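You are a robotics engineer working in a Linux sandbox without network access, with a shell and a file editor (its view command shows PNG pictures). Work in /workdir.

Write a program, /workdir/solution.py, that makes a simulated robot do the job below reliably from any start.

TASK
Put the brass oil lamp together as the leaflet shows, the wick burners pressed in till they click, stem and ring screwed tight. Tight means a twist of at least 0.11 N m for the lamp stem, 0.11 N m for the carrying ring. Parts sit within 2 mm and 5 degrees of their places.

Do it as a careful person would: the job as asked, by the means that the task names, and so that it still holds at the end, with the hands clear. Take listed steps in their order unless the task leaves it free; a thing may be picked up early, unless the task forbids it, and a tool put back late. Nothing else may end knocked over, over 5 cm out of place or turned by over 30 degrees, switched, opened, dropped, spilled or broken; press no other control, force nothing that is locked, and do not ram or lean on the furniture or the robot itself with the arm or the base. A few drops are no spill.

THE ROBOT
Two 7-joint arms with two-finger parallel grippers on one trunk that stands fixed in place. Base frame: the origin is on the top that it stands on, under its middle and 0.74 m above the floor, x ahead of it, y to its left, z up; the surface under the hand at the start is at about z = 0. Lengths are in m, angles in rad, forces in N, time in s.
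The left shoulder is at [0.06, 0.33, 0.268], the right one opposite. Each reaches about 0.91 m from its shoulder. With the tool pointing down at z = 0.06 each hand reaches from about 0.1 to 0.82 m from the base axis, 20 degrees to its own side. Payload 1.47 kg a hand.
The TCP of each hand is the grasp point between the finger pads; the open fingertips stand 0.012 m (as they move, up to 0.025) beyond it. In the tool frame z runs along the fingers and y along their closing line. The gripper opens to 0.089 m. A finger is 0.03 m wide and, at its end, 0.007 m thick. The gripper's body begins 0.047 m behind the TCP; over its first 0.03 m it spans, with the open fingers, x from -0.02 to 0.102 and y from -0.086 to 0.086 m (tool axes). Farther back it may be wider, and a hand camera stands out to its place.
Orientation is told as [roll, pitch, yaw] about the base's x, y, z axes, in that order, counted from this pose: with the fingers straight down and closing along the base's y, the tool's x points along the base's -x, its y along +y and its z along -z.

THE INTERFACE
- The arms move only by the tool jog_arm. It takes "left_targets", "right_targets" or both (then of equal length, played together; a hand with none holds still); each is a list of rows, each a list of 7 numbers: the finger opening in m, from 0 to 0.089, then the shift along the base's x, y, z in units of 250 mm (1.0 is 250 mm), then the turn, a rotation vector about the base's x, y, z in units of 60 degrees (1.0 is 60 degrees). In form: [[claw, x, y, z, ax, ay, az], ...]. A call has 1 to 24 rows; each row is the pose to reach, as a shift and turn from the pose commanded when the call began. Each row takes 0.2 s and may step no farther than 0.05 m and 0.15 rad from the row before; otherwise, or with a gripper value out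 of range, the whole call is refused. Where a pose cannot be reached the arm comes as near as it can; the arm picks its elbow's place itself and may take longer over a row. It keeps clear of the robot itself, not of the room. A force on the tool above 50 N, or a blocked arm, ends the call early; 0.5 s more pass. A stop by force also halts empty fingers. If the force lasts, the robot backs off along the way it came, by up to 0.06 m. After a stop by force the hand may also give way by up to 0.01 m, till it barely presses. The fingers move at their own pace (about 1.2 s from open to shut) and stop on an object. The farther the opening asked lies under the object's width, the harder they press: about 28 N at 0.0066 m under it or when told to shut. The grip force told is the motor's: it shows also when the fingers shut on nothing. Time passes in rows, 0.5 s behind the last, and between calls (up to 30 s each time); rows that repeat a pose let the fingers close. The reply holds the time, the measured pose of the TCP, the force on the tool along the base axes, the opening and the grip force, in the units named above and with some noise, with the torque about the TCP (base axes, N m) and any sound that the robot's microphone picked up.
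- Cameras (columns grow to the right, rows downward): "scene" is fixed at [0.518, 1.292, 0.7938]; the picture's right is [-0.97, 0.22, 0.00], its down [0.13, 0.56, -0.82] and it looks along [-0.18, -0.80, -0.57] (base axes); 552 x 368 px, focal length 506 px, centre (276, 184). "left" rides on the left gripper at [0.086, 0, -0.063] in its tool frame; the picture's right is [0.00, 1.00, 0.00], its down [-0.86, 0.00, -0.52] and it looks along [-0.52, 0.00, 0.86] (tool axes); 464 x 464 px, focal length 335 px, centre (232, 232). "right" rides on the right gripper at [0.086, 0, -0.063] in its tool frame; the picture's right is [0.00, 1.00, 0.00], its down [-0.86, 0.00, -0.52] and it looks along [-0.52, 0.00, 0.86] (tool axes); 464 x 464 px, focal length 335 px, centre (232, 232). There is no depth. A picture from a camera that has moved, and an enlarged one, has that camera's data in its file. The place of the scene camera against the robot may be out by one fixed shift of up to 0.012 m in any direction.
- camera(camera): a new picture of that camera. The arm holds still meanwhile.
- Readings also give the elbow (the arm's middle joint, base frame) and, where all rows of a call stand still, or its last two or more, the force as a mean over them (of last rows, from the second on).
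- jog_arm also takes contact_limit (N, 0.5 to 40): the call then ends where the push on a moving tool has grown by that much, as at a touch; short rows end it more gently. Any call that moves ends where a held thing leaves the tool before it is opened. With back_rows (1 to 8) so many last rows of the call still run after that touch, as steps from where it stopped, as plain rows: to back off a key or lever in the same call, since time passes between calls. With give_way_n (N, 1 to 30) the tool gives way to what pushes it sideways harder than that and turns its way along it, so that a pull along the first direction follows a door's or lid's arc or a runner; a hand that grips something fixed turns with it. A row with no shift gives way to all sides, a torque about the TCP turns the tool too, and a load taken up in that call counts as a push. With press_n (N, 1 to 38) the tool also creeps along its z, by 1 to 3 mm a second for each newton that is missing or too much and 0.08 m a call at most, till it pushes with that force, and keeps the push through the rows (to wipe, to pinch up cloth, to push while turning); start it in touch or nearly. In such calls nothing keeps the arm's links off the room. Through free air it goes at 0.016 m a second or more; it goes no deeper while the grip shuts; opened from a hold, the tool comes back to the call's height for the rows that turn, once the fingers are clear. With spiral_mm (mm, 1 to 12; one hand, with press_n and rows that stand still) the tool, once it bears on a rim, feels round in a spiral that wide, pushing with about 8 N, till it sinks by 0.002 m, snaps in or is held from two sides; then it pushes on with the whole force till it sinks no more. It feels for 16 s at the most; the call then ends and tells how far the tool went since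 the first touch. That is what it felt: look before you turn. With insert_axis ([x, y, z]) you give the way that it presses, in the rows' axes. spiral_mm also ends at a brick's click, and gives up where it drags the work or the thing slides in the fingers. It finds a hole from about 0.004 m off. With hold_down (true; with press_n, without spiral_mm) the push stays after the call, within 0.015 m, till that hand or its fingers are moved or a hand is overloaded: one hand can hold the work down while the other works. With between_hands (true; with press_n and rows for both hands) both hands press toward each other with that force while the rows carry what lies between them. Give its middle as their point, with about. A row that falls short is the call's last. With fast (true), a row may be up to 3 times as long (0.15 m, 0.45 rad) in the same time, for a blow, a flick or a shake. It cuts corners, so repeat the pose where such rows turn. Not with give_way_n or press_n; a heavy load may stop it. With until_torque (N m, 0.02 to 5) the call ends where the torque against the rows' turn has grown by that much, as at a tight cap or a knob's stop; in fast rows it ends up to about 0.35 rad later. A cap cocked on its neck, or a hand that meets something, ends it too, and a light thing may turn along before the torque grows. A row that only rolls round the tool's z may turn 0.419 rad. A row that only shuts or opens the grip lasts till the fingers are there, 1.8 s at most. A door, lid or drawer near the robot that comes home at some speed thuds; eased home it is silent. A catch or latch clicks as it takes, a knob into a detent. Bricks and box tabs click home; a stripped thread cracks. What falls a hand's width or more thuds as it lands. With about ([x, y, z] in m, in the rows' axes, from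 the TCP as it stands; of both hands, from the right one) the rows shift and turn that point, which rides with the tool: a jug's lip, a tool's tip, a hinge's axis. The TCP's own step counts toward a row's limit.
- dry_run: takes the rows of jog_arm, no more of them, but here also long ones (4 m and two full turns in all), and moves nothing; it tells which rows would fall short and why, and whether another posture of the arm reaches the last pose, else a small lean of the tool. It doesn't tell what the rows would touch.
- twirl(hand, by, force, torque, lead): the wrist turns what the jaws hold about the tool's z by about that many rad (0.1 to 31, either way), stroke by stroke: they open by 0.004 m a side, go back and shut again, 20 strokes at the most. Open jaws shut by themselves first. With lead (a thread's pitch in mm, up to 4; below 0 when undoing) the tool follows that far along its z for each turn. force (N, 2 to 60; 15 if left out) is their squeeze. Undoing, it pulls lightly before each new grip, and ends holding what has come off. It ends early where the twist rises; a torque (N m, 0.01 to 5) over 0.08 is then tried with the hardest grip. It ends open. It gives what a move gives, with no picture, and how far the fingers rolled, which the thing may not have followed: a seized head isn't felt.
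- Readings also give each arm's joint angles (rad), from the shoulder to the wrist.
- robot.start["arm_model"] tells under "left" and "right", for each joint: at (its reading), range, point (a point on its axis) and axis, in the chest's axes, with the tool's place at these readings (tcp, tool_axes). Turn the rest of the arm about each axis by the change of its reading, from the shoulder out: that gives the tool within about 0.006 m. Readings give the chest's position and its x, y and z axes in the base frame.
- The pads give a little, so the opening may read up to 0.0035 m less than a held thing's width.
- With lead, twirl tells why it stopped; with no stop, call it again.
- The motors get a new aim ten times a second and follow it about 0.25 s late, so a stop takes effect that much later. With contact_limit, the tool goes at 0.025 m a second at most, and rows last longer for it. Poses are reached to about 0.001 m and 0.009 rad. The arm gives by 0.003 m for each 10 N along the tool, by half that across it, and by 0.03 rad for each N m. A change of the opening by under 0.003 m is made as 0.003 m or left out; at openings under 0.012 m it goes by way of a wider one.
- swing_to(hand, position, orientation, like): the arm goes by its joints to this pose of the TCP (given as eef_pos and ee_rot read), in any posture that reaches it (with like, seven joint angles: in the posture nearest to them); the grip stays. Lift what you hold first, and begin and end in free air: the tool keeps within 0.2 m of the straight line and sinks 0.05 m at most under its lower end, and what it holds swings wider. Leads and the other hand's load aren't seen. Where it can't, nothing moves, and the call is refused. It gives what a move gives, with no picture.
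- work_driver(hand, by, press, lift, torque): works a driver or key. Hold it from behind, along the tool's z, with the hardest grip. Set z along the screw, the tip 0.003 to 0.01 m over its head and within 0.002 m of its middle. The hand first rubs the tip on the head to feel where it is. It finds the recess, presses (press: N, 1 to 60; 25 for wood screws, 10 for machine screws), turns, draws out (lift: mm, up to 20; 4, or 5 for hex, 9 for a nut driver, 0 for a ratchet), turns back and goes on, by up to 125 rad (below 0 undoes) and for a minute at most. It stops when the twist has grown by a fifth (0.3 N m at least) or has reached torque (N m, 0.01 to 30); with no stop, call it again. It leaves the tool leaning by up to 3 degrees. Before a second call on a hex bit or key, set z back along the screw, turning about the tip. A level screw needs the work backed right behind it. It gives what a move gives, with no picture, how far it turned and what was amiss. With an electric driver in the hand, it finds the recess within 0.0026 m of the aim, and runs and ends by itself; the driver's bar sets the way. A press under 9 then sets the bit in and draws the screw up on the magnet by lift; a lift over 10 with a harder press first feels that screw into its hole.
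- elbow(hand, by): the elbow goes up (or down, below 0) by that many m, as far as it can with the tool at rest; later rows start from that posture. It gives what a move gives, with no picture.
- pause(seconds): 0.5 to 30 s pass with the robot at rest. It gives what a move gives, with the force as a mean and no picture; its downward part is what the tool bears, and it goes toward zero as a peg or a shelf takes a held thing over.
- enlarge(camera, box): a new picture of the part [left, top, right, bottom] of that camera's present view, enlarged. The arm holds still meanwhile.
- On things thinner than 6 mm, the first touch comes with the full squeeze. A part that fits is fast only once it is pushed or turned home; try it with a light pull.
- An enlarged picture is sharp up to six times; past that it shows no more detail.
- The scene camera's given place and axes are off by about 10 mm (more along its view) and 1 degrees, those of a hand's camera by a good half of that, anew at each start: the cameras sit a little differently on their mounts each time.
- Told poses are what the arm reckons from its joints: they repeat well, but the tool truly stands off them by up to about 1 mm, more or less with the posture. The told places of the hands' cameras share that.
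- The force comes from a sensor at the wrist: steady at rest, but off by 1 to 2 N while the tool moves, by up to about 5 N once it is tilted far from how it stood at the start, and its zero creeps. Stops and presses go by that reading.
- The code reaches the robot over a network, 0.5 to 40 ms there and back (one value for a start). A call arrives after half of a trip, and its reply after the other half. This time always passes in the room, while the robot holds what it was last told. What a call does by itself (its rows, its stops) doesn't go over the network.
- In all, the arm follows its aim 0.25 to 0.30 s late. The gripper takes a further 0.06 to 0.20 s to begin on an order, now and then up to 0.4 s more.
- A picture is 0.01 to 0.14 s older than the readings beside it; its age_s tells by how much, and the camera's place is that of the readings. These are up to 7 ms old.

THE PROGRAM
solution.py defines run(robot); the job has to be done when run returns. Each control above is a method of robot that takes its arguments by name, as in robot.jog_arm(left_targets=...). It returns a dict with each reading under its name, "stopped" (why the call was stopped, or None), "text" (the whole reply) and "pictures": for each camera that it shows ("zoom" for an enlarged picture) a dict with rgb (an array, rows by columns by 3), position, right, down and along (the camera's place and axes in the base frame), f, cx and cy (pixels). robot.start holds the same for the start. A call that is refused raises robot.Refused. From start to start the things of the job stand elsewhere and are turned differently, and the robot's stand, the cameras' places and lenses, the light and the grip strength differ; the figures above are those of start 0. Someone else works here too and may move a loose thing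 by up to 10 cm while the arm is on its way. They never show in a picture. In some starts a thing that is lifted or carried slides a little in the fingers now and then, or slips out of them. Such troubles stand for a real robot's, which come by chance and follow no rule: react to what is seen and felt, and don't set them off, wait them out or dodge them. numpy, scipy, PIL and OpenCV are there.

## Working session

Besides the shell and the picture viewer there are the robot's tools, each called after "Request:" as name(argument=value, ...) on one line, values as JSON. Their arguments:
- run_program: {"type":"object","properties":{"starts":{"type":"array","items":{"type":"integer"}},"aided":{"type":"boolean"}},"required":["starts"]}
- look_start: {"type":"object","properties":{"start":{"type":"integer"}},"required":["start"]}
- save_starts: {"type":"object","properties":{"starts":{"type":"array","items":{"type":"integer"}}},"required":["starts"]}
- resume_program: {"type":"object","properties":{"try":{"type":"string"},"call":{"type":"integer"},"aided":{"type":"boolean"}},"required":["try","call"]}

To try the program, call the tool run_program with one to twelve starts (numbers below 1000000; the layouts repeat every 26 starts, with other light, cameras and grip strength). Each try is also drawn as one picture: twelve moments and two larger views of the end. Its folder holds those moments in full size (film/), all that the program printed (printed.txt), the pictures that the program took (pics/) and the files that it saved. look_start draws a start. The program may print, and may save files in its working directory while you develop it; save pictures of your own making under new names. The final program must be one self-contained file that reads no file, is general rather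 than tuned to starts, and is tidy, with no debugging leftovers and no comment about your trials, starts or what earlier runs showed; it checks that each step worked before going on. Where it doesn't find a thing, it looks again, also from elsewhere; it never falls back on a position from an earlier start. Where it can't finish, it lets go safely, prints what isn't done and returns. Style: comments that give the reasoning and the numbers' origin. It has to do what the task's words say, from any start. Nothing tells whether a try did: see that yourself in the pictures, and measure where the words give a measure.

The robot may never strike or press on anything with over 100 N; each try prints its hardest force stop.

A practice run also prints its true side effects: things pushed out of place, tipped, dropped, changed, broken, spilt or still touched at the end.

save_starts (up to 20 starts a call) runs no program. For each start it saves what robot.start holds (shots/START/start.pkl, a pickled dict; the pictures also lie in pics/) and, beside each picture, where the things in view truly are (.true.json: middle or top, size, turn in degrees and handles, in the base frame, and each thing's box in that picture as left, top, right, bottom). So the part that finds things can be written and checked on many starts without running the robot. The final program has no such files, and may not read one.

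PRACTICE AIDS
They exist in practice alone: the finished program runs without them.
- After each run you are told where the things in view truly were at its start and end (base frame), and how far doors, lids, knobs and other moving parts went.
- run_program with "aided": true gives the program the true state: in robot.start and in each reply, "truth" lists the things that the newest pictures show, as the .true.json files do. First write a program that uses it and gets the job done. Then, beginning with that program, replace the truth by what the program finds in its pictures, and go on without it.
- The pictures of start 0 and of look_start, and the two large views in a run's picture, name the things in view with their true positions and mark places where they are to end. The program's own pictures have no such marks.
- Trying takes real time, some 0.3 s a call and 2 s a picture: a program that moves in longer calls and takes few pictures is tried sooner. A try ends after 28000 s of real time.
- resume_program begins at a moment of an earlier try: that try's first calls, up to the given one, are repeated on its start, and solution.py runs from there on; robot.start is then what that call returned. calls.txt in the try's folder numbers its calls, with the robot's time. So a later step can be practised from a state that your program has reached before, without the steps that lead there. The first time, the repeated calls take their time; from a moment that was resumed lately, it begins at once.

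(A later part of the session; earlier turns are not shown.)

```bash
cd /workdir && cat src/10_geometry.py src/20_parts.py src/30_arm.py src/40_world.py
```

```text
"""Assembles the brass oil lamp in the leaflet's order.

stem (screwed) - bead - font - three burners (pressed) - lid - shield - ring (screwed)

Every part has a solid model.  Its pose is found by fitting the model's outline to
pictures of the hand cameras; grips and arm postures are then searched against a
map of everything seen.  Poses are 4x4 matrices in the base frame, lengths are in m.
"""
import itertools
from collections import namedtuple
from contextlib import suppress
from functools import lru_cache

import cv2
import numpy as np
from scipy import ndimage
from scipy.spatial import cKDTree
from scipy.spatial.transform import Rotation

MM = 1e-3
DEG = np.pi / 180
EX, EY, EZ = np.eye(3)
HANDS = ("left", "right")


class Trouble(Exception):
    """A step did not work out; the caller looks again and retries."""


# ---------------------------------------------------------------- geometry

def norm(v):
    return np.linalg.norm(v, axis=-1)


def unit(v):
    return v / np.maximum(norm(v), 1e-12)[..., None]


def rot(vector):
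    return Rotation.from_rotvec(vector).as_matrix()


def rotvec(R):
    return Rotation.from_matrix(R).as_rotvec()


def frame(R=np.eye(3), p=(0, 0, 0)):
    T = np.eye(4)
    T[:3, :3], T[:3, 3] = R, p
    return T


def inv(T):
    return frame(T[:3, :3].T, -T[:3, :3].T @ T[:3, 3])


def apply(T, points):
    return np.asarray(points) @ T[:3, :3].T + T[:3, 3]


def shifted(T, by):
    return frame(T[:3, :3], T[:3, 3] + by)


def turned(T, vector, about):
    R = rot(vector)
    return frame(R, about - R @ about) @ T


def gap(A, B):
    """Distance and angle between two poses."""
    return norm(A[:3, 3] - B[:3, 3]), norm(rotvec(B[:3, :3] @ A[:3, :3].T))


def least_turn(a, b):
    """Rotation vector that takes the unit vector a to b."""
    axis = np.cross(a, b)
    if norm(axis) < 1e-9:
        axis = np.cross(a, EX if abs(a[0]) < 0.9 else EY)
    return unit(axis) * np.arccos(np.clip(a @ b, -1, 1))


def lean(T):
    """Angle between a pose's z axis and the vertical."""
    return np.arccos(np.clip(T[2, 2], -1, 1))


def heading(v):
    return np.arctan2(v[1], v[0])


def wrap(angle, period=2 * np.pi):
    return (angle + period / 2) % period - period / 2


def level(yaw):
    return np.array([np.cos(yaw), np.sin(yaw), 0.0])


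def tool_axes(yaw, pitch=0.0):
    """Fingers down, the camera looking toward yaw; a pitch above 0 raises the camera."""
    return rot(EZ * yaw) @ rot(EY * pitch) @ np.diag([-1.0, 1.0, -1.0])


def thinned(points, cell):
    """One point for each grid cell."""
    cells = np.floor(points / cell).astype(np.int64) @ [1 << 40, 1 << 20, 1]
    return points[np.unique(cells, return_index=True)[1]]


def inside(points, low, high):
    """The points that lie in a box."""
    for i in (1, 2, 0):
        points = points[(points[:, i] > low[i]) & (points[:, i] < high[i])]
    return points


def grid(*axes):
    return np.stack(np.meshgrid(*axes, indexing="ij"), -1).reshape(-1, len(axes))


# ---------------------------------------------------------------- the kit
# Sizes in mm, measured from enlarged side and top views.  Each part's origin is the
# middle of its lower end on the lamp, with z up the stem.

def lathe(colour, profile, at=(0, 0), sides=48):
    """A turned shape from (radius, height) pairs, as convex slices."""
    a = np.arange(sides) * 2 * np.pi / sides
    rings = [np.c_[at[0] + r * np.cos(a), at[1] + r * np.sin(a), np.full(sides, z)] for r, z in profile]
    return slices(colour, rings)


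def pipe(colour, path, radius, normal):
    """A round bar along a path that lies in the plane with the given normal."""
    path = np.array(path, float)
    a = np.arange(16)[:, None] * np.pi / 8
    across = unit(np.cross(np.gradient(path, axis=0), normal))
    return slices(colour, [p + radius * (np.cos(a) * normal + np.sin(a) * c) for p, c in zip(path, across)])


def slices(colour, rings):
    return [(colour, np.vstack(pair) * MM) for pair in zip(rings, rings[1:])]


def skin(piece, step=1.5 * MM):
    """Points all over a slice: its wall and its two ends."""
    a, b = np.split(piece, 2)
    shares = np.linspace(0, 1, int(max(norm(a[1] - a[0]), norm(b[1] - b[0])) / step) + 2)
    a, b = (np.vstack([r + s * (np.roll(r, 1, 0) - r) for s in shares]) for r in (a, b))
    return np.vstack([np.linspace(p, q, int(norm(p - q).max() / step) + 2).reshape(-1, 3)
                      for p, q in ((a, b), (a, a.mean(0)), (b, b.mean(0)))])


def placed(pieces, T):
    return [(colour, apply(T, points)) for colour, points in pieces]


class Hold:
    """Where the fingers may take a part: they close along the y of these axes and touch it on a
    line along their z.  A round hold may be taken from all sides."""

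    def __init__(self, centre, length, width, closing=EY, line=EZ, is_round=True):
        self.centre, self.length, self.width = np.array(centre) * MM, length * MM, width * MM
        self.axes = np.c_[np.cross(closing, line), closing, line]
        self.sides = np.arange(0, 360, 15 if is_round else 180)


def band(low, high, width):
    return Hold(EZ * (low + high) / 2, high - low, width)


def ends(height):
    return Hold(EZ * height / 2, 4, height, EZ, EY, False)


class Shape:
    """holds: the best first.
    rests: directions of the part that point up when it lies on a flat top, the usual one first.
    fold: it looks the same after 1/fold of a turn about z (0: after any turn)."""

    def __init__(self, name, pieces, holds, rests, fold=0):
        self.name, self.pieces, self.holds, self.fold = name, pieces, holds, fold
        self.rests = unit(np.array(rests, float))
        self.corners = np.vstack([points for _, points in pieces])
        self.cloud = thinned(np.vstack([skin(points) for _, points in pieces]), 1.5 * MM)
        self.sparse = thinned(self.cloud, 4 * MM)
        self.height = self.corners[:, 2].max()
        self.middle = EZ * self.height / 2
        self.reach = norm(self.corners - self.middle).max()


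CUP_RADIUS, CUP_TOP, SHANK = 55 * MM, 38 * MM, 11 * MM
CUPS = [CUP_RADIUS * level(a * DEG) + CUP_TOP * EZ for a in (270, 30, 150)]


def font_pieces():
    pieces = lathe("brass", [(9.3, 0), (9.3, 3.2), (19.4, 7), (26.2, 14), (29.1, 23), (28.2, 30.7), (23, 40), (23, 50)])
    for cup in CUPS:
        out = level(heading(cup))
        pieces += lathe("brass", [(5, 15), (8.6, 21), (8.6, 38)], cup[:2] / MM, 24)
        pieces += pipe("brass", [r * out + z * EZ for r, z in ((24, 19), (38, 17), (48, 18.7), (55, 19.8))],
                       5.6, np.cross(EZ, out))
    return pieces


def shield_pieces():
    half = np.array([(0, 2.3), (19.9, 10.3), (30.7, 25), (28.8, 38), (16, 44.9), (0, 47)])
    x, z = np.vstack([half, half[-2:0:-1] * [-1, 1]]).T
    plate = [np.c_[x, np.full(len(x), y), z] for y in (28.7, 31.4)]
    strut = [np.array([(-3, y, 12.5), (3, y, 12.5), (3, y, 17.6), (-3, y, 17.6)]) for y in (8, 29)]
    return slices("copper", plate) + slices("brass", strut) + lathe("brass", [(9, 0), (9, 26)])


def ring_pieces():
    a = np.arange(25) * np.pi / 12
    return (lathe("brass", [(8, 0), (8, 12), (5, 16)])
            + pipe("brass", np.c_[18.1 * np.sin(a), 0 * a, 35.7 - 18.1 * np.cos(a)], 4, EY))


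# The foot's lowest 7 mm are a dark pad, so its brass is modelled as undercut.
FOOT = Shape("lamp foot",
             lathe("brass", [(1, 0), (65, 6.8), (58, 12.5), (40, 16), (24, 24), (14, 33), (15.2, 40)])
             + lathe("steel", [(4, 40), (4, 51), (3, 52)]),
             [], [EZ])
STEM = Shape("lamp stem",
             lathe("brass", [(13.7, 0), (13.7, 2.5), (11.3, 5), (12.6, 8), (12.6, 30), (7.7, 39),
                             (11, 43), (11, 46), (4, 46), (4, 190)])
             + lathe("steel", [(4, 190), (4, 194), (3, 194), (3, 205), (2.2, 206)]),
             [band(168, 194, 8), band(50, 76, 8)], [EZ, (1, 0, -0.05)])
BEAD = Shape("glazed bead",
             lathe("blue", [(9, 0), (9, 2.1), (8.2, 5.3), (13, 10), (13, 22), (8.2, 26.7), (9, 29.9), (9, 32)]),
             [band(10, 22, 26), ends(32)], [EZ, EX])
FONT = Shape("oil font", font_pieces(), [band(19, 31, 58), band(40, 50, 46)], [EZ, (0, -0.56, 0.83)], fold=3)
BURNER = Shape("wick burner",
               lathe("copper", [(2.9, 0), (4, 1), (4, 11), (7, 11), (7, 22), (3.7, 24)])
               + lathe("pale", [(2.8, 24), (3, 30), (1.6, 33)]),
               [band(11, 22, 14), ends(33)], [EX])
LID = Shape("font lid",
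            lathe("brass", [(19, 0), (19, 6), (24.1, 6), (24.1, 7.5), (8, 17), (8, 30)]),
            [band(18, 30, 16), band(5, 8.5, 48)], [EZ, (0.82, 0, -0.57)])
SHIELD = Shape("light shield", shield_pieces(), [band(0, 26, 18), ends(26), Hold((0, 30, 36), 5, 3, EY, EX, False)],
               [-EY, (0, -0.09, 1)], fold=1)
RING = Shape("carrying ring", ring_pieces(), [band(0, 12, 16), Hold((0, 0, 35.7), 4, 44, EX, EY)],
             [(0, 1, -0.09)], fold=2)

# Everything on the table, the most conspicuous first.
KIT = {"foot": FOOT, "stem": STEM, "font": FONT, "shield": SHIELD, "lid": LID, "ring": RING, "bead": BEAD,
       "burner 1": BURNER, "burner 2": BURNER, "burner 3": BURNER}

# ---------------------------------------------------------------- arm model

def chain(link, a, b, radius, count):
    return [(link, *point, radius) for point in np.linspace(a, b, count)]


# Balls that cover the links as they show in the scene pictures: (joints that move the
# ball, x, y, z from the shoulder with all readings at zero, radius).
ARM_BALLS = np.array(
    chain(0, (0, 0, -0.11), (0, 0, -0.065), 0.051, 2)
    + chain(1, (0, 0, 0), (0, -0.06, 0), 0.062, 2)
    + chain(2, (0, -0.06, 0.06), (0, -0.05, 0.11), 0.058, 2)
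    + chain(2, (0, 0, 0.12), (0, 0, 0.19), 0.056, 2)
    + chain(3, (0.025, 0, 0.245), (0.052, 0, 0.293), 0.058, 2)
    + chain(4, (0.052, 0.065, 0.293), (-0.025, 0.06, 0.38), 0.054, 3)
    + chain(4, (-0.025, 0.01, 0.41), (-0.025, 0, 0.47), 0.052, 2)
    + chain(5, (-0.025, 0.025, 0.51), (-0.025, 0.05, 0.635), 0.048, 4)
    + chain(6, (-0.025, 0, 0.635), (-0.1, 0, 0.66), 0.052, 3)
    + chain(6, (-0.101, 0, 0.71), (-0.101, 0, 0.71), 0.046, 1))


class Kinematics:
    """One arm's joints as screws, taken from the start's arm model."""

    def __init__(self, model, chest):
        points = np.array(model["point"] + [model["tcp"]]) + chest
        axes = unit(np.array(model["axis"] + model["tool_axes"]))
        for i, reading in enumerate(model["at"]):
            R = rot(-axes[i] * reading)
            points[i + 1:] = (points[i + 1:] - points[i]) @ R.T + points[i]
            axes[i + 1:] = axes[i + 1:] @ R.T
        self.points, self.axes = points, axes
        self.shoulder = points[0]
        self.tool = frame(rot(rotvec(axes[7:].T)), points[7])
        self.low, self.high = np.array(model["range"]).T
        self.cross = [np.cross(np.eye(3), a) for a in axes[:7]]
        self.sense = axes[0, 2]
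        # A stock of easy postures with the hand low over the table, to start searches from.
        q = np.random.default_rng(0).uniform(self.low, self.high, (50000, 7)) * (0, 1, 1, 1, 1, 1, 0)
        q = np.vstack([q * (1, 1, share, 1, 1, 1, 1) for share in (1, 0.5, -0.4)])
        q = np.vstack([self.usable(batch) for batch in np.array_split(q, 30)])
        headings, rest = self.bearing(self.tool_pose(q))
        q[:, 0] = -self.sense * headings
        self.stock, self.stock_index = q, cKDTree(rest)

    def usable(self, q):
        links = self.links(q)
        T, elbow = links[:, 7] @ self.tool, self.elbow(links)[:, 2]
        q = q[(T[:, 2, 2] < 0.3) & (T[:, 2, 3] > -0.06) & (T[:, 2, 3] < elbow + 0.03) & (elbow > 0.2)]
        return q[self.strain(q) < 1.1]

    def links(self, q):
        """For n postures, the motion of each link from its zero pose: n x 8 x 4 x 4."""
        q = np.atleast_2d(q)
        out = np.tile(np.eye(4), (len(q), 8, 1, 1))
        step = out[:, 0].copy()
        for i, K in enumerate(self.cross):
            angle = q[:, i, None, None]
            R = np.eye(3) + np.sin(angle) * K + (1 - np.cos(angle)) * (K @ K)
            step[:, :3, :3], step[:, :3, 3] = R, self.points[i] - R @ self.points[i]
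            out[:, i + 1] = out[:, i] @ step
        return out

    def tool_pose(self, q):
        return self.links(q)[:, 7] @ self.tool

    def balls(self, links):
        moves = links[:, ARM_BALLS[:, 0].astype(int)]
        at_zero = ARM_BALLS[:, 1:4] * [1, np.sign(self.shoulder[1]), 1] + self.shoulder
        return np.einsum("nbij,bj->nbi", moves[..., :3, :3], at_zero) + moves[..., :3, 3]

    def elbow(self, links):
        return links[:, 3, :3] @ np.r_[self.points[3], 1]

    def jacobian(self, links):
        """Tool speed for each joint's speed; turns are weighed with a 0.3 m lever."""
        R, p = links[:, :7, :3, :3], links[:, :7, :3, 3]
        axes = np.einsum("njab,jb->nja", R, self.axes[:7])
        points = np.einsum("njab,jb->nja", R, self.points[:7]) + p
        tcp = (links[:, 7] @ self.tool)[:, None, :3, 3]
        return np.concatenate([np.cross(axes, tcp - points), 0.3 * axes], 2).transpose(0, 2, 1)

    def solve(self, goals, seeds, rounds):
        """Damped least squares from each seed to its goal: the postures, and which arrived."""
        q = np.atleast_2d(seeds).astype(float)
        goals = np.broadcast_to(goals, (len(q), 4, 4))
        busy = np.arange(len(q))
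        for _ in range(rounds):
            links = self.links(q[busy])
            T, goal = links[:, 7] @ self.tool, goals[busy]
            error = np.c_[goal[:, :3, 3] - T[:, :3, 3],
                          0.3 * rotvec(goal[:, :3, :3] @ T[:, :3, :3].transpose(0, 2, 1))]
            far = norm(error) > 1e-4
            busy, error = busy[far], error[far]
            if not len(busy):
                break
            J = self.jacobian(links[far])
            damping = (1e-5 + 0.02 * norm(error) ** 2)[:, None, None] * np.eye(6)
            step = (J.transpose(0, 2, 1) @ np.linalg.solve(J @ J.transpose(0, 2, 1) + damping, error[..., None]))[..., 0]
            q[busy] += step / np.maximum(1, np.abs(step).max(1) / 0.7)[:, None]
        arrived = np.ones(len(q), bool)
        arrived[busy] = False
        return q, arrived

    def bearing(self, tools):
        """Splits tool poses into the wrist's heading from the shoulder, and what neither the first
        nor the last joint changes."""
        wrist = tools[:, :3, 3] - 0.25 * tools[:, :3, 2] - self.shoulder
        out, z = unit(wrist * (1, 1, 0)), 0.25 * tools[:, :3, 2]
        return heading(wrist.T), np.c_[norm(wrist[:, :2]), wrist[:, 2], (z * out).sum(1), np.cross(out, z)[:, 2], z[:, 2]]

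    def postures(self, goals, present, count=16):
        """Postures for each goal, solved from the present one and from the nearest ones in stock.
        Gives the postures and the goal that each belongs to."""
        goals = np.array(goals)
        headings, rest = self.bearing(goals)
        seeds = self.stock[self.stock_index.query(rest, count)[1]]
        seeds[..., 0] += self.sense * headings[:, None]
        seeds[:, -1] = present
        owner = np.repeat(np.arange(len(goals)), count)
        seeds, goals = seeds.reshape(-1, 7), goals[owner]
        offset = self.tool_pose(seeds)[:, :3, :3].transpose(0, 2, 1) @ goals[:, :3, :3]
        seeds[:, 6] += self.sense * np.arctan2(offset[:, 1, 0] - offset[:, 0, 1], offset[:, 0, 0] + offset[:, 1, 1])
        q, arrived = self.solve(goals, seeds, 12)
        centre = (self.low + self.high) / 2
        q = wrap(q - centre) + centre
        keep = arrived & (self.slack(q) > 0.05)
        return q[keep], owner[keep]

    def slack(self, q):
        return np.minimum(q - self.low, self.high - q).min(-1)

    def oddness(self, q):
        """A mild cost for leaving the usual way to stand, with the elbow up and the wrist bent down."""
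        return 1.5 * np.maximum(0, 0.45 - self.elbow(self.links(q))[:, 2]) + 0.3 * ramp(np.abs(q[:, [2, 4]]), 1.4, 2.4).sum(1)

    def strain(self, q):
        """0 for an easy posture; 1 at 0.1 rad from a joint's end, or close to a singularity."""
        least = np.linalg.svd(self.jacobian(self.links(q)), compute_uv=False)[:, -1]
        return np.hypot(np.maximum(0, 0.4 - self.slack(q)) / 0.3, np.maximum(0, 0.09 - least) / 0.05)


def fingertip(opening):
    """How far the fingertips stand beyond the TCP: they swing on 55 mm links, from 12 mm
    when open to 25 mm at most."""
    return np.sqrt(0.055 ** 2 - (opening / 2 - 0.009) ** 2) - 0.030


def hand_boxes(opening, shut_to=None):
    """The gripper as boxes (low corner, high corner) in the tool frame, measured from pictures
    taken by the other hand.  With shut_to they cover the fingers' way to that opening."""
    inner, half = (opening if shut_to is None else shut_to) / 2, opening / 2
    tip, short = max(fingertip(opening), fingertip(2 * inner)), fingertip(opening)
    finger = [[(-0.015, inner, short - 0.041), (0.015, half + 0.007, tip)],
              [(-0.009, inner + 0.007, short - 0.041), (0.009, half + 0.015, tip - 0.009)],
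              [(-0.014, inner + 0.003, short - 0.055), (0.014, half + 0.024, tip - 0.040)],
              [(-0.014, 0.008 + 0.4 * inner, -0.078), (0.014, min(half + 0.053, 0.087), tip - 0.053)]]
    other = [[(a[0], -b[1], a[2]), (b[0], -a[1], b[2])] for a, b in finger]
    body = [[(-0.024, -0.053, -0.080), (0.024, 0.053, -0.047)],
            [(-0.039, -0.053, -0.160), (0.039, 0.053, -0.080)],
            [(-0.057, -0.030, -0.121), (-0.030, 0.030, -0.081)],   # the box opposite the camera
            [(0.075, -0.014, -0.100), (0.112, 0.014, -0.064)],     # the camera
            [(0.035, -0.006, -0.135), (0.080, 0.006, -0.090)]]     # its bracket
    return np.array(finger + other + body)


def box_corners(box):
    return np.array(list(itertools.product(*box.T)))


def box_distance(boxes, points):
    """Least distance of the points from the boxes; below 0 inside."""
    if not len(points):
        return 1.0
    out = np.maximum(boxes[:, None, 0] - points, points - boxes[:, None, 1])
    return (norm(np.maximum(out, 0)) + np.minimum(out.max(-1), 0)).min()


def box_entry(box, eye, rays):
    """How far along each ray from the eye the box begins, in ray lengths; infinite for a miss."""
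    ends = (box - eye)[:, None] / np.where(np.abs(rays) < 1e-9, 1e-9, rays)
    enter, leave = ends.min(0).max(1), ends.max(0).min(1)
    return np.where((enter < leave) & (enter > 0), enter, np.inf)


def hand_balls(opening):
    """A coarser cover of the gripper, for travel: (x, y, z, radius) in the tool frame."""
    half = opening / 2
    fingers = [(0, s * y, z, r) for s in (-1, 1) for y, z, r in
               ((half + 0.004, 0.008, 0.021), (half + 0.01, -0.02, 0.02), (half + 0.027, -0.05, 0.024))]
    body = [(0, y, z, r) for y in (-0.022, 0.022) for z, r in ((-0.075, 0.038), (-0.125, 0.044))]
    return np.array(fingers + body + [(-0.035, 0, -0.1, 0.036), (0.094, 0, -0.082, 0.024), (0.06, 0, -0.11, 0.02)])


# ---------------------------------------------------------------- what stands in the way

def bar(back, half_width, fronts):
    """A block along x, from (x of its front, height) pairs."""
    return slices("steel", [np.array([(x, -half_width, z), (x, half_width, z), (back, half_width, z), (back, -half_width, z)])
                            for x, z in fronts])


# The robot's fixed parts, measured from pictures: the mast of the camera post as balls (x, y, z, radius),
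# the socket and clamp that it stands in, and an arm's base with its cable plugs.
POST = np.array([(*p, 0.026) for p in np.linspace((-0.01, 0, 0.1), (-0.15, 0, 0.7), 18)] + [(-0.14, 0, 0.77, 0.08)])
POST_BASE = lathe("steel", [(50, 0), (50, 45), (36, 75)]) + bar(-130, 26, [(55, 45), (82, 106)])
ARM_BASE = lathe("steel", [(63, 0), (63, 8), (49, 135)]) + bar(-100, 25, [(-40, 10), (-40, 50)])


def ball_gaps(centres, radii, others):
    """Least gap between each set of balls (n x m x 3) and the fixed balls (k x 4)."""
    squares = (centres ** 2).sum(-1)[..., None] + (others[:, :3] ** 2).sum(-1) - 2 * centres @ others[:, :3].T
    return (np.sqrt(np.maximum(squares, 0)) - radii[:, None] - others[:, 3]).min((1, 2))


class World:
    """Where the parts and the furniture were last seen."""

    def __init__(self, bases):
        self.poses = {}                        # parts that are not in a hand
        self.bases = bases                     # where the arms stand on the table
        self.stand = POST_BASE + [piece for base in bases for piece in placed(ARM_BASE, frame(p=base))]
        self.stand_points = thinned(np.vstack([skin(points, 4 * MM) for _, points in self.stand]), 3 * MM)
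        self.furniture = self.stand_points     # joined by points on the leaflet and the boards
        self.leaflet = None
        self.boards = []
        self.top = None                        # map of the table top
        self.wall = (EX, 0.62)                 # (normal, distance), until the leaflet is seen
        self._tree = (None, None)

    def pieces(self, without=()):
        return [piece for name, T in self.poses.items() if name not in without for piece in placed(KIT[name].pieces, T)]

    def points(self, near, without=()):
        """Points on everything that a hand at this place could touch, dense where its fingers are."""
        clouds = [apply(T, KIT[name].cloud) for name, T in self.poses.items() if name not in without]
        return graded(np.vstack(clouds + [self.furniture]), near)

    def tree(self):
        key = (len(self.furniture), [(name, T.tobytes()) for name, T in self.poses.items()])
        if key != self._tree[0]:
            clouds = [apply(T, KIT[name].sparse) for name, T in self.poses.items()]
            self._tree = (key, cKDTree(thinned(np.vstack(clouds + [self.furniture, -EZ]), 0.007)))
        return self._tree[1]

    def distance(self, centres, radii):
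        """Least gap between each set of balls and the parts, furniture, table and wall."""
        things = self.tree().query(centres, distance_upper_bound=0.11)[0]
        flats = np.minimum(centres[..., 2], self.wall[1] - centres @ self.wall[0])
        return (np.minimum(things, flats) - radii).min(1)


def graded(points, near):
    away = norm(points - near)
    return np.vstack([points[away < 0.025], thinned(points[(away >= 0.025) & (away < 0.06)], 3 * MM),
                      thinned(points[(away >= 0.06) & (away < 0.26)], 6 * MM)])


def hand_gap(tool, boxes, points):
    """Finer than World.distance, for work close to things: the gripper's gap to the points."""
    close = inside(apply(inv(tool), points), boxes[:, 0].min(0) - 0.012, boxes[:, 1].max(0) + 0.012)
    return min(box_distance(boxes, close), 0.012)
```

```bash
cd /workdir && cat src/50_motion.py src/75_looking.py
```

```text
# ---------------------------------------------------------------- moving an arm

OPEN = 0.089
TRAVEL_GAP = 0.015
LOW_PARTS = 0.05        # hands travel above this height, in case a part has been moved under their way

JOINT_WEIGHTS = (1, 1, 0.8, 0.8, 0.4, 0.4, 0.15)      # roughly how far each joint moves the hand

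Load = namedtuple("Load", "name grip width")       # a part in the hand; grip is its pose in the tool frame


class NoWay(Trouble):
    """No route was found, or a move was refused; the arm stands in free air."""


class Arm:
    def __init__(self, robot, hand, readings, world):
        self.robot, self.hand, self.readings, self.world = robot, hand, readings, world
        self.kin = Kinematics(robot.start["arm_model"][hand], np.array(robot.start["chest position"]))
        self.other = None
        self.asked = OPEN              # the opening last asked for
        self.load = None
        self.clicks = 0                # heard during this arm's moves
        self.at_work = False           # it stands at the lamp, and must not be sent away
        self.parkings = []             # (posture, its balls) for standing out of the other arm's way
        self.dice = np.random.default_rng(0)
        first = robot.start["pictures"][hand]
        self.camera = inv(self.pose) @ frame(np.c_[first["right"], first["down"], first["along"]], first["position"])
        self.f, self.size = first["f"], len(first["rgb"])
        self.mount = np.zeros(6)       # correction of the camera's told place and axes
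        self.white = np.ones(3, np.float32)      # gains that take out the camera's colour cast

    # -- readings

    def call(self, control, **arguments):
        try:
            reply = getattr(self.robot, control)(**arguments)
        except self.robot.Refused as why:
            raise NoWay(f"the {self.hand} arm refused {control}: {why}") from None
        self.readings.update(reply)
        self.clicks += any(word in str(reply.get("heard")) for word in ("click", "snap"))
        return reply

    def reading(self, name):
        return np.array(self.readings[f"{self.hand}_{name}"])

    @property
    def q(self):
        return self.reading("joint angles")

    @property
    def pose(self):
        R = Rotation.from_euler("xyz", self.reading("ee_rot")).as_matrix() @ tool_axes(0)
        return frame(R, self.reading("eef_pos"))

    @property
    def width(self):
        return float(self.reading("grip_width"))

    def force(self):
        self.call("pause", seconds=0.5)
        return self.reading("mean force")

    def twist(self, point):
        """The torque on the tool about the vertical through a point."""
        force = self.force()
        return (self.reading("moment") + np.cross(self.pose[:3, 3] - point, force))[2]

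    # -- clearance

    def tool_balls(self, opening=None):
        balls = hand_balls(self.width if opening is None else opening)
        if self.load:
            points = apply(self.load.grip, thinned(KIT[self.load.name].sparse, 0.016))
            balls = np.vstack([balls, np.c_[points, np.full(len(points), 0.012)]])
        return balls

    def body(self, q=None):
        """All the balls of this arm in one posture."""
        links = self.kin.links(self.q if q is None else q)
        tool = self.tool_balls()
        return np.vstack([np.c_[self.kin.balls(links)[0], ARM_BALLS[:, 4]],
                          np.c_[apply(links[0, 7] @ self.kin.tool, tool[:, :3]), tool[:, 3]]])

    def clearance(self, q, working=False, opening=None, planning=False):
        """Least gap of each posture to anything.  A working gripper's gap to things on the table
        is left to hand_gap.  In planning, the other arm is taken to make way if it can."""
        links = self.kin.links(q)
        arm, radii, link = self.kin.balls(links), ARM_BALLS[:, 4], ARM_BALLS[:, 0]
        T, balls = links[:, 7] @ self.kin.tool, self.tool_balls(opening)
        tool = np.einsum("nij,bj->nbi", T[:, :3, :3], balls[:, :3]) + T[:, None, :3, 3]

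        def from_link(first):
            return np.concatenate([arm[:, link >= first], tool], 1), np.r_[radii[link >= first], balls[:, 3]]

        others = [b for _, b in self.other.parkings] if planning and self.other.can_make_way else [self.other.body()]
        gaps = [ball_gaps(*from_link(2), POST), np.max([ball_gaps(*from_link(2), b) for b in others], 0)]
        # swing_to takes some other posture if the elbow would end more than 0.03 m under the TCP.
        gaps.append(self.kin.elbow(links)[:, 2] + 0.03 - T[:, 2, 3])
        if working:
            gaps.append(self.world.distance(arm[:, link >= 1], radii[link >= 1]))
            gaps.append((self.world.wall[1] - tool @ self.world.wall[0] - balls[:, 3]).min(1))
        else:
            gaps.append(self.world.distance(*from_link(1)))
            gaps.append((tool[..., 2] - balls[:, 3]).min(1) - LOW_PARTS)
        for first, inner in ((5, link <= 2), (7, (link == 3) | (link == 4))):
            centres, sizes = from_link(first)
            apart = norm(centres[:, :, None] - arm[:, None, inner]) - sizes[:, None] - radii[inner]
            gaps.append(apart.min((1, 2)) + 0.008)      # the balls are about that much too large
        return np.min(gaps, 0)

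    # -- travel by the joints

    def route(self, goal, rounds=250):
        """Postures to pass on a clear way to the goal: two trees are grown toward each other."""
        start = self.q
        ends = self.clearance(np.array([start, goal]))

        def advance(a, b):
            """The postures from a toward b as far as they are clear, and whether that is all the way."""
            q = np.linspace(a, b, int(np.abs(b - a).max() / 0.04) + 2)
            # An end that stands close to something may be left and reached, with a growing gap.
            need = np.minimum(*(g - 0.003 + 0.03 * norm(q - e) for g, e in zip(ends, (start, goal))))
            for first in range(0, len(q), 16):
                clear = self.clearance(q[first:first + 16]) >= need[first:first + 16].clip(None, TRAVEL_GAP)
                if not clear.all():
                    return q[:first + clear.argmin()], False
            return q, True

        def shortened(path):
            last = next((i for i in range(len(path) - 1, 1, -1) if advance(path[0], path[i])[1]), 1)
            return [path[last]] + (shortened(path[last:]) if last < len(path) - 1 else [])

        if advance(start, goal)[1]:
            return [goal]
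        trees = [[start]], [[goal]]
        for n in range(rounds):
            middle = start + self.dice.random() * (goal - start) + [0, -0.2, 0, -0.2, 0, 0, 0]    # biased upward
            target = np.clip(self.dice.normal(middle, min(0.2 + n / 50, 1.2)), self.kin.low + 0.1, self.kin.high - 0.1)
            for tree in trees[::1 if n % 2 else -1]:
                path = min(tree, key=lambda p: norm((p[-1] - target) * JOINT_WEIGHTS) + 0.1 * len(p))
                q, arrived = advance(path[-1], target)
                q = q if arrived else q[:-4]
                if len(q) < 3 or self.kin.strain(q[-1:])[0] > 1.2:
                    break
                target = q[-1]
                tree.append(path + [target])
            else:
                if arrived:
                    return shortened(trees[0][-1] + trees[1][-1][-2::-1])
        raise NoWay(f"no clear way for the {self.hand} arm")

    def swing(self, goal, depth=0):
        """One straight stretch in joint space, cut up where swing_to would not take it whole."""
        start = self.q
        way = self.kin.tool_pose(np.linspace(start, goal, 15))
        p = way[:, :3, 3]
        if depth > 2 or (norm(p - np.linspace(p[0], p[-1], 15)).max() < 0.15 and p[:, 2].min() > p[[0, -1], 2].min() - 0.03):
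            angles = Rotation.from_matrix(way[-1, :3, :3] @ tool_axes(0)).as_euler("xyz")
            try:
                reply = self.call("swing_to", hand=self.hand, position=p[-1].tolist(),
                                  orientation=angles.tolist(), like=goal.tolist())
            except NoWay:
                if depth > 1:
                    raise
            else:
                if reply["stopped"]:
                    raise Trouble(f"the {self.hand} arm was stopped: {reply['stopped']}")
                if norm(self.body() - self.body(goal)).max() > 0.05:
                    raise NoWay(f"the {self.hand} arm took another posture")
                return
        self.swing((start + goal) / 2, depth + 1)
        self.swing(goal, depth + 1)

    def go(self, goal):
        if np.abs(goal - self.q).max() > 0.01:
            for q in self.route(goal):
                self.swing(q)

    def choose_parkings(self):
        """Drawn in and turned to its own side as far as the wall allows.  The shoulder bulges over
        things that lie near the base, so there is one posture for each way that it may point."""
        side = np.sign(self.kin.shoulder[1])
        choices = grid(np.radians([125, 90, 55, 10, -30]), np.radians([0, 90, 180, 270]))
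        q, owner = self.kin.postures([frame(tool_axes(side * out + yaw), self.kin.shoulder + 0.26 * level(side * out) + 0.14 * EZ)
                                      for out, yaw in choices], self.q)
        room, strain = self.clearance(q), self.kin.strain(q)
        costs = strain + np.maximum(0, 0.05 - room) / 0.01 + np.abs(choices[owner, 0] - 1.4) + 0.1 * np.abs(q[:, 6])
        tried = []
        for i in np.argsort(costs):
            if room[i] > 0.025 and strain[i] < 1 and all(abs(wrap(q[i, 0] - p[0])) > 0.9 for p, _ in self.parkings) \
                    and all(norm(q[i, :3] - p[:3]) > 0.8 for p in tried):
                tried.append(q[i])
                with suppress(NoWay):
                    self.route(q[i], 40)
                    self.parkings.append((q[i], self.body(q[i])))

    @property
    def can_make_way(self):
        return bool(self.parkings) and not self.load and not self.at_work

    def make_room(self, postures, ample=False):
        """Has the other arm go to a near parking place, if it is in the way of any of these postures."""
        needed, other = np.vstack([self.body(q) for q in postures]), self.other

        def room(balls):
            return min(ball_gaps(needed[None, :, :3], needed[:, 3], balls)[0], 0.25 if ample else 0.08)

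        present = room(other.body())
        if other.can_make_way and (ample or present < 0.04):
            for q, balls in sorted(other.parkings, key=lambda p: 0.003 * norm(p[0] - other.q) - room(p[1])):
                with suppress(NoWay):
                    return other.go(q) if room(balls) > present else None
            raise NoWay(f"the {other.hand} arm cannot make way")

    def travel(self, postures):
        """Goes to the last of the postures, once there is room for all of them."""
        self.make_room(postures)
        try:
            self.go(postures[-1])
        except NoWay:
            self.make_room([*postures, *np.linspace(self.q, postures[-1], 5)], ample=True)
            self.go(postures[-1])

    def postures_along(self, poses):
        return self.follow(self.q[None], [T[None] for T in poses])[0][0]

    def follow(self, q, poses):
        """The postures that the tool's straight way through the poses leads to from each of q."""
        steps, good = [q], np.ones(len(q), bool)
        for goals in poses:
            q, arrived = self.kin.solve(goals, q, 8)
            good &= arrived & (np.abs(q - steps[-1]).max(1) < 1.0)
            steps.append(q)
        return np.stack(steps, 1), good

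    def best_postures(self, ways, opening):
        """For each way (equally long lists of tool poses): its cost, and its postures; the cost is
        infinite where the arm cannot go that way."""
        ways = np.array(ways)
        costs, best = np.full(len(ways), np.inf), np.zeros(ways.shape[:2] + (7,))
        q, owner = self.kin.postures(ways[:, 0], self.q)
        if len(q):
            q, good = self.follow(q, ways[owner, 1:].swapaxes(0, 1))
            flat = q.reshape(-1, 7)
            room = self.clearance(flat, True, opening, planning=True).reshape(len(q), -1).min(1)
            strain = self.kin.strain(flat).reshape(len(q), -1).max(1)
            cost = (strain ** 2 + strain ** 6 + (np.maximum(0, 0.045 - room) / 0.028) ** 3
                    + 0.08 * norm((q[:, -1] - self.q) * JOINT_WEIGHTS) + self.kin.oddness(q[:, 0]))
            for i in np.flatnonzero(good & (room > 0.008) & (strain < 1.2)):
                if cost[i] < costs[owner[i]]:
                    costs[owner[i]], best[owner[i]] = cost[i], q[i]
        return costs, best

    # -- straight moves of the tool

    def jog(self, shift=(0, 0, 0), turn=(0, 0, 0), step=0.02, turn_step=0.12, rest=0, **options):
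        """Shift and turn from the present aim, in even rows; rest adds rows that stand still."""
        shift, turn = np.array(shift, float), np.array(turn, float)
        count = max(1, int(np.ceil(max(norm(shift) / step, norm(turn) / turn_step))))
        done = 0
        while True:
            n = min(count - done, 24 - rest)
            shares = np.r_[1:n + 1, [n] * rest] / count
            rows = [[self.asked, *(s * shift / 0.25).tolist(), *(s * turn / (60 * DEG)).tolist()] for s in shares]
            reply = self.call("jog_arm", **{f"{self.hand}_targets": rows}, **options)
            done += n
            if reply["stopped"] or done == count:
                return reply

    def move(self, goal, **options):
        """Straight to a pose in free air."""
        for _ in range(2):
            here = self.pose
            reply = self.jog(goal[:3, 3] - here[:3, 3], rotvec(goal[:3, :3] @ here[:3, :3].T), **options)
            if reply["stopped"]:
                raise Trouble(f"the {self.hand} arm was stopped: {reply['stopped']}")
            distance, angle = gap(self.pose, goal)
            if distance < 2.5 * MM and angle < 1.2 * DEG:
                return
        raise Trouble(f"the {self.hand} arm fell short by {distance / MM:.0f} mm")

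    def zero_in(self, goal):
        """Nearer than move gets it.  A joint that reverses jumps by up to a millimetre, so the
        sideways error is taken out by halves."""
        self.move(goal, contact_limit=4)
        for _ in range(4):
            error = (goal - self.pose)[:3, 3] * (1, 1, 0)
            if norm(error) > 0.35 * MM:
                self.jog(error / 2)

    def lower(self, height, limit, step=5 * MM):
        """Straight down to a height, or till the push has grown by limit; gives the way that is left."""
        self.jog((height - self.pose[2, 3]) * EZ, step=step, contact_limit=limit)
        return self.pose[2, 3] - height

    def grip(self, opening):
        self.asked = float(np.clip(opening, 0, OPEN))
        self.jog(rest=1)

    @property
    def holding(self):
        """The pads give by up to 3.5 mm."""
        return bool(self.load) and self.width > self.load.width - min(7 * MM, 0.7 * self.load.width)

    def withdraw(self):
        """Straight out from among things, till the arm is free to swing: upward with a load,
        else along the fingers or upward, whichever leaves more room."""
        self.at_work = False
        here, boxes = self.pose, hand_boxes(self.width)
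        points = self.world.points(apply(here, 0.015 * EZ))
        lengths = np.arange(0, 0.23, 0.01)
        best = (-np.inf, None)
        for way in [EZ] if self.load else [-here[:3, 2], unit(EZ - here[:3, 2]), EZ]:
            q = self.postures_along([shifted(here, way * d) for d in lengths[1:]])
            room = self.clearance(q)
            possible = np.minimum.accumulate((self.clearance(q, True) > min(0.004, room[0])) & (self.kin.slack(q) > 0.02))
            merit = np.where(possible, np.minimum(room, 0.022), -1) - 0.01 * lengths
            length = lengths[merit.argmax()]
            tightest = min(hand_gap(shifted(here, way * d), boxes, points) for d in np.arange(0.004, length + 0.005, 0.004))
            best = max(best, (merit.max() + 10 * min(tightest, 3 * MM), way * length), key=lambda b: b[0])
        if norm(best[1]):
            self.jog(best[1], step=0.012)

# ---------------------------------------------------------------- taking pictures

CAMERA_AT = np.array([0.086, 0, -0.063])       # in the tool frame
CAMERA_SLANT = np.arctan2(0.52, 0.86)


def snap(arm, points=None, margin=0.012):
    """A picture with the hand's camera, enlarged to the given points if there are any."""
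    if points is not None:
        points = (thinned(points, 0.006)[:, None] + margin * np.vstack([np.eye(3), -np.eye(3)])).reshape(-1, 3)
        local = apply(inv(arm.pose @ arm.camera @ frame(rot(arm.mount[3:]), arm.mount[:3])), points)
        uv = np.clip(arm.size / 2 + arm.f * local[:, :2] / np.maximum(local[:, 2:], 0.02), 0, arm.size)
        half = np.clip(0.5 * np.ptp(uv, axis=0).max() + 6, arm.size / 11, arm.size / 2)
        centre = np.clip((uv.min(0) + uv.max(0)) / 2, half, arm.size - half)
        box = np.r_[centre - half, centre + half].round().clip(0, arm.size)
        data = arm.call("enlarge", camera=arm.hand, box=box.tolist())["pictures"]["zoom"]
    else:
        data = arm.call("camera", camera=arm.hand)["pictures"][arm.hand]
    picture = Picture(data, arm)
    hide_leaflet(picture, arm.world)
    return picture


def viewing_pose(point, yaw, slant, distance):
    """The tool pose that shows the point a little above the picture's middle, clear of the fingers;
    slant is the angle of the line of sight from straight down."""
    R = tool_axes(yaw, CAMERA_SLANT - slant - 8 * DEG)
    eye = point - distance * (np.sin(slant) * level(yaw) - np.cos(slant) * EZ)
    return frame(R, eye - R @ CAMERA_AT)


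def visible_share(eye, points, balls, tool=None, boxes=()):
    """How many of the points neither the balls nor a gripper hide from the eye."""
    rays, centres = points - eye, balls[:, :3] - eye
    close = norm(np.cross(centres, unit(rays.mean(0)))) < norm(rays - rays.mean(0)).max() + balls[:, 3]
    centres, radii = centres[close], balls[close, 3:]
    abreast = centres @ unit(rays).T
    along = np.clip(abreast, 0, norm(rays))
    seen = ((centres ** 2).sum(1)[:, None] - 2 * along * abreast + along ** 2 > radii ** 2).all(0)
    for box in boxes:
        seen &= box_entry(box, (eye - tool[:3, 3]) @ tool[:3, :3], rays @ tool[:3, :3]) > 1
    return seen.mean()


def parallax(earlier, ray):
    """What a line of sight adds to an earlier one.  After a side view of upright things, only going
    round them helps."""
    return norm(np.cross(earlier, ray) * (earlier[2] ** 2, earlier[2] ** 2, 1))


def viewing_postures(arms, subjects, distances, slants, earlier):
    """(cost, arm, posture) for seeing all the clouds of points, from another side than the earlier
    pictures did."""
    points = np.vstack(subjects)
    middle = (points.min(0) + points.max(0)) / 2
    things = arms[0].world.tree().data
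    things = things[(norm(things - middle) < 0.4) & (things[:, 2] > points[:, 2].min())]
    things = things[cKDTree(points).query(things, distance_upper_bound=0.02)[0] > 0.008]
    fixed = np.vstack([POST, np.c_[things, np.full(len(things), 0.005)]])
    subjects = [s[::len(s) // 30 + 1] for s in subjects]

    def sight_cost(T, balls, *gripper):
        eye = apply(T, CAMERA_AT)
        seen = min(visible_share(eye, s, balls, *gripper) for s in subjects)
        apart = min([parallax(unit(p.camera[:3, 3] - middle), unit(eye - middle)) for p in earlier] + [0.8])
        return 5 * (1 - seen) + 6 * (0.8 - apart) + 6 * (apart < 0.15) + 5 * norm(eye - middle) if seen > 0.25 else np.inf

    poses = [viewing_pose(middle, yaw * DEG, slant * DEG, d) for yaw, slant, d in grid(range(0, 360, 20), slants, distances)]
    hopes = np.array([sight_cost(T, fixed) for T in poses])      # what a view costs at the least
    order = np.argsort(hopes)[:np.isfinite(hopes).sum()]
    options = [(0, arm, arm.q) for arm in arms if in_view(arm, points, slants)]
    ranked = []
    for batch in np.array_split(order, len(order) // 30 + 1):
        if not len(batch) or sum(r[0] < hopes[batch[0]] + 1.5 for r in ranked) >= 3:
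            break
        for arm in arms:
            costs, q = arm.best_postures([[poses[i]] for i in batch], arm.width)
            options += [(cost + 0.6 + 0.15 * norm(p - arm.q), arm, p) for cost, p in zip(costs, q[:, 0]) if np.isfinite(cost)]
        while options:
            cost, arm, posture = options.pop()
            if arm.clearance(posture, planning=True)[0] > 0.02:
                balls = np.vstack([fixed, arm.body(posture)[:len(ARM_BALLS)], arm.other.body()[:len(ARM_BALLS)]])
                cost += sight_cost(arm.kin.tool_pose(posture)[0], balls, arm.other.pose, hand_boxes(arm.other.width))
                ranked += [(cost + 0.5 * (arm.clearance(posture)[0] < 0.02), arm, posture)] * int(np.isfinite(cost))
    return sorted(ranked, key=lambda r: r[0])


def in_view(arm, points, slants):
    """Whether the points are in the picture as it is, above the fingers, and seen from a fitting height."""
    view = arm.pose @ arm.camera
    x, y, depth = apply(inv(view), points).T
    slant = np.arccos(unit(view[:3, 3] - points.mean(0))[2]) / DEG
    return ((np.abs(x) < 0.55 * depth) & (np.abs(y + 0.23 * depth) < 0.33 * depth)).all() \
        and min(slants) - 12 < slant < max(slants) + 12


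def look(arms, subjects, slants, earlier=(), margin=0.012):
    """One of the arms goes to where it sees the subjects best, and takes a picture of them.  Where no
    near place is any good, a far one does, since the picture can be enlarged."""
    points = np.vstack(subjects)
    near = 0.17 + 0.55 * min(np.ptp(points, axis=0).max() + 2 * margin, 0.3)
    wider = np.linspace(max(min(slants) - 20, 0), min(max(slants) + 15, 88), 6)
    for more, angles, worst in (((0, 0.1), slants, 7), ((0, 0.1, 0.2, 0.32, 0.45), wider, np.inf)):
        for cost, arm, posture in viewing_postures(arms, subjects, near + np.array(more), angles, earlier)[:3]:
            if cost < worst:
                with suppress(NoWay):
                    arm.travel([posture])
                    return snap(arm, points, margin)
    raise NoWay("there is no place to look from")
```

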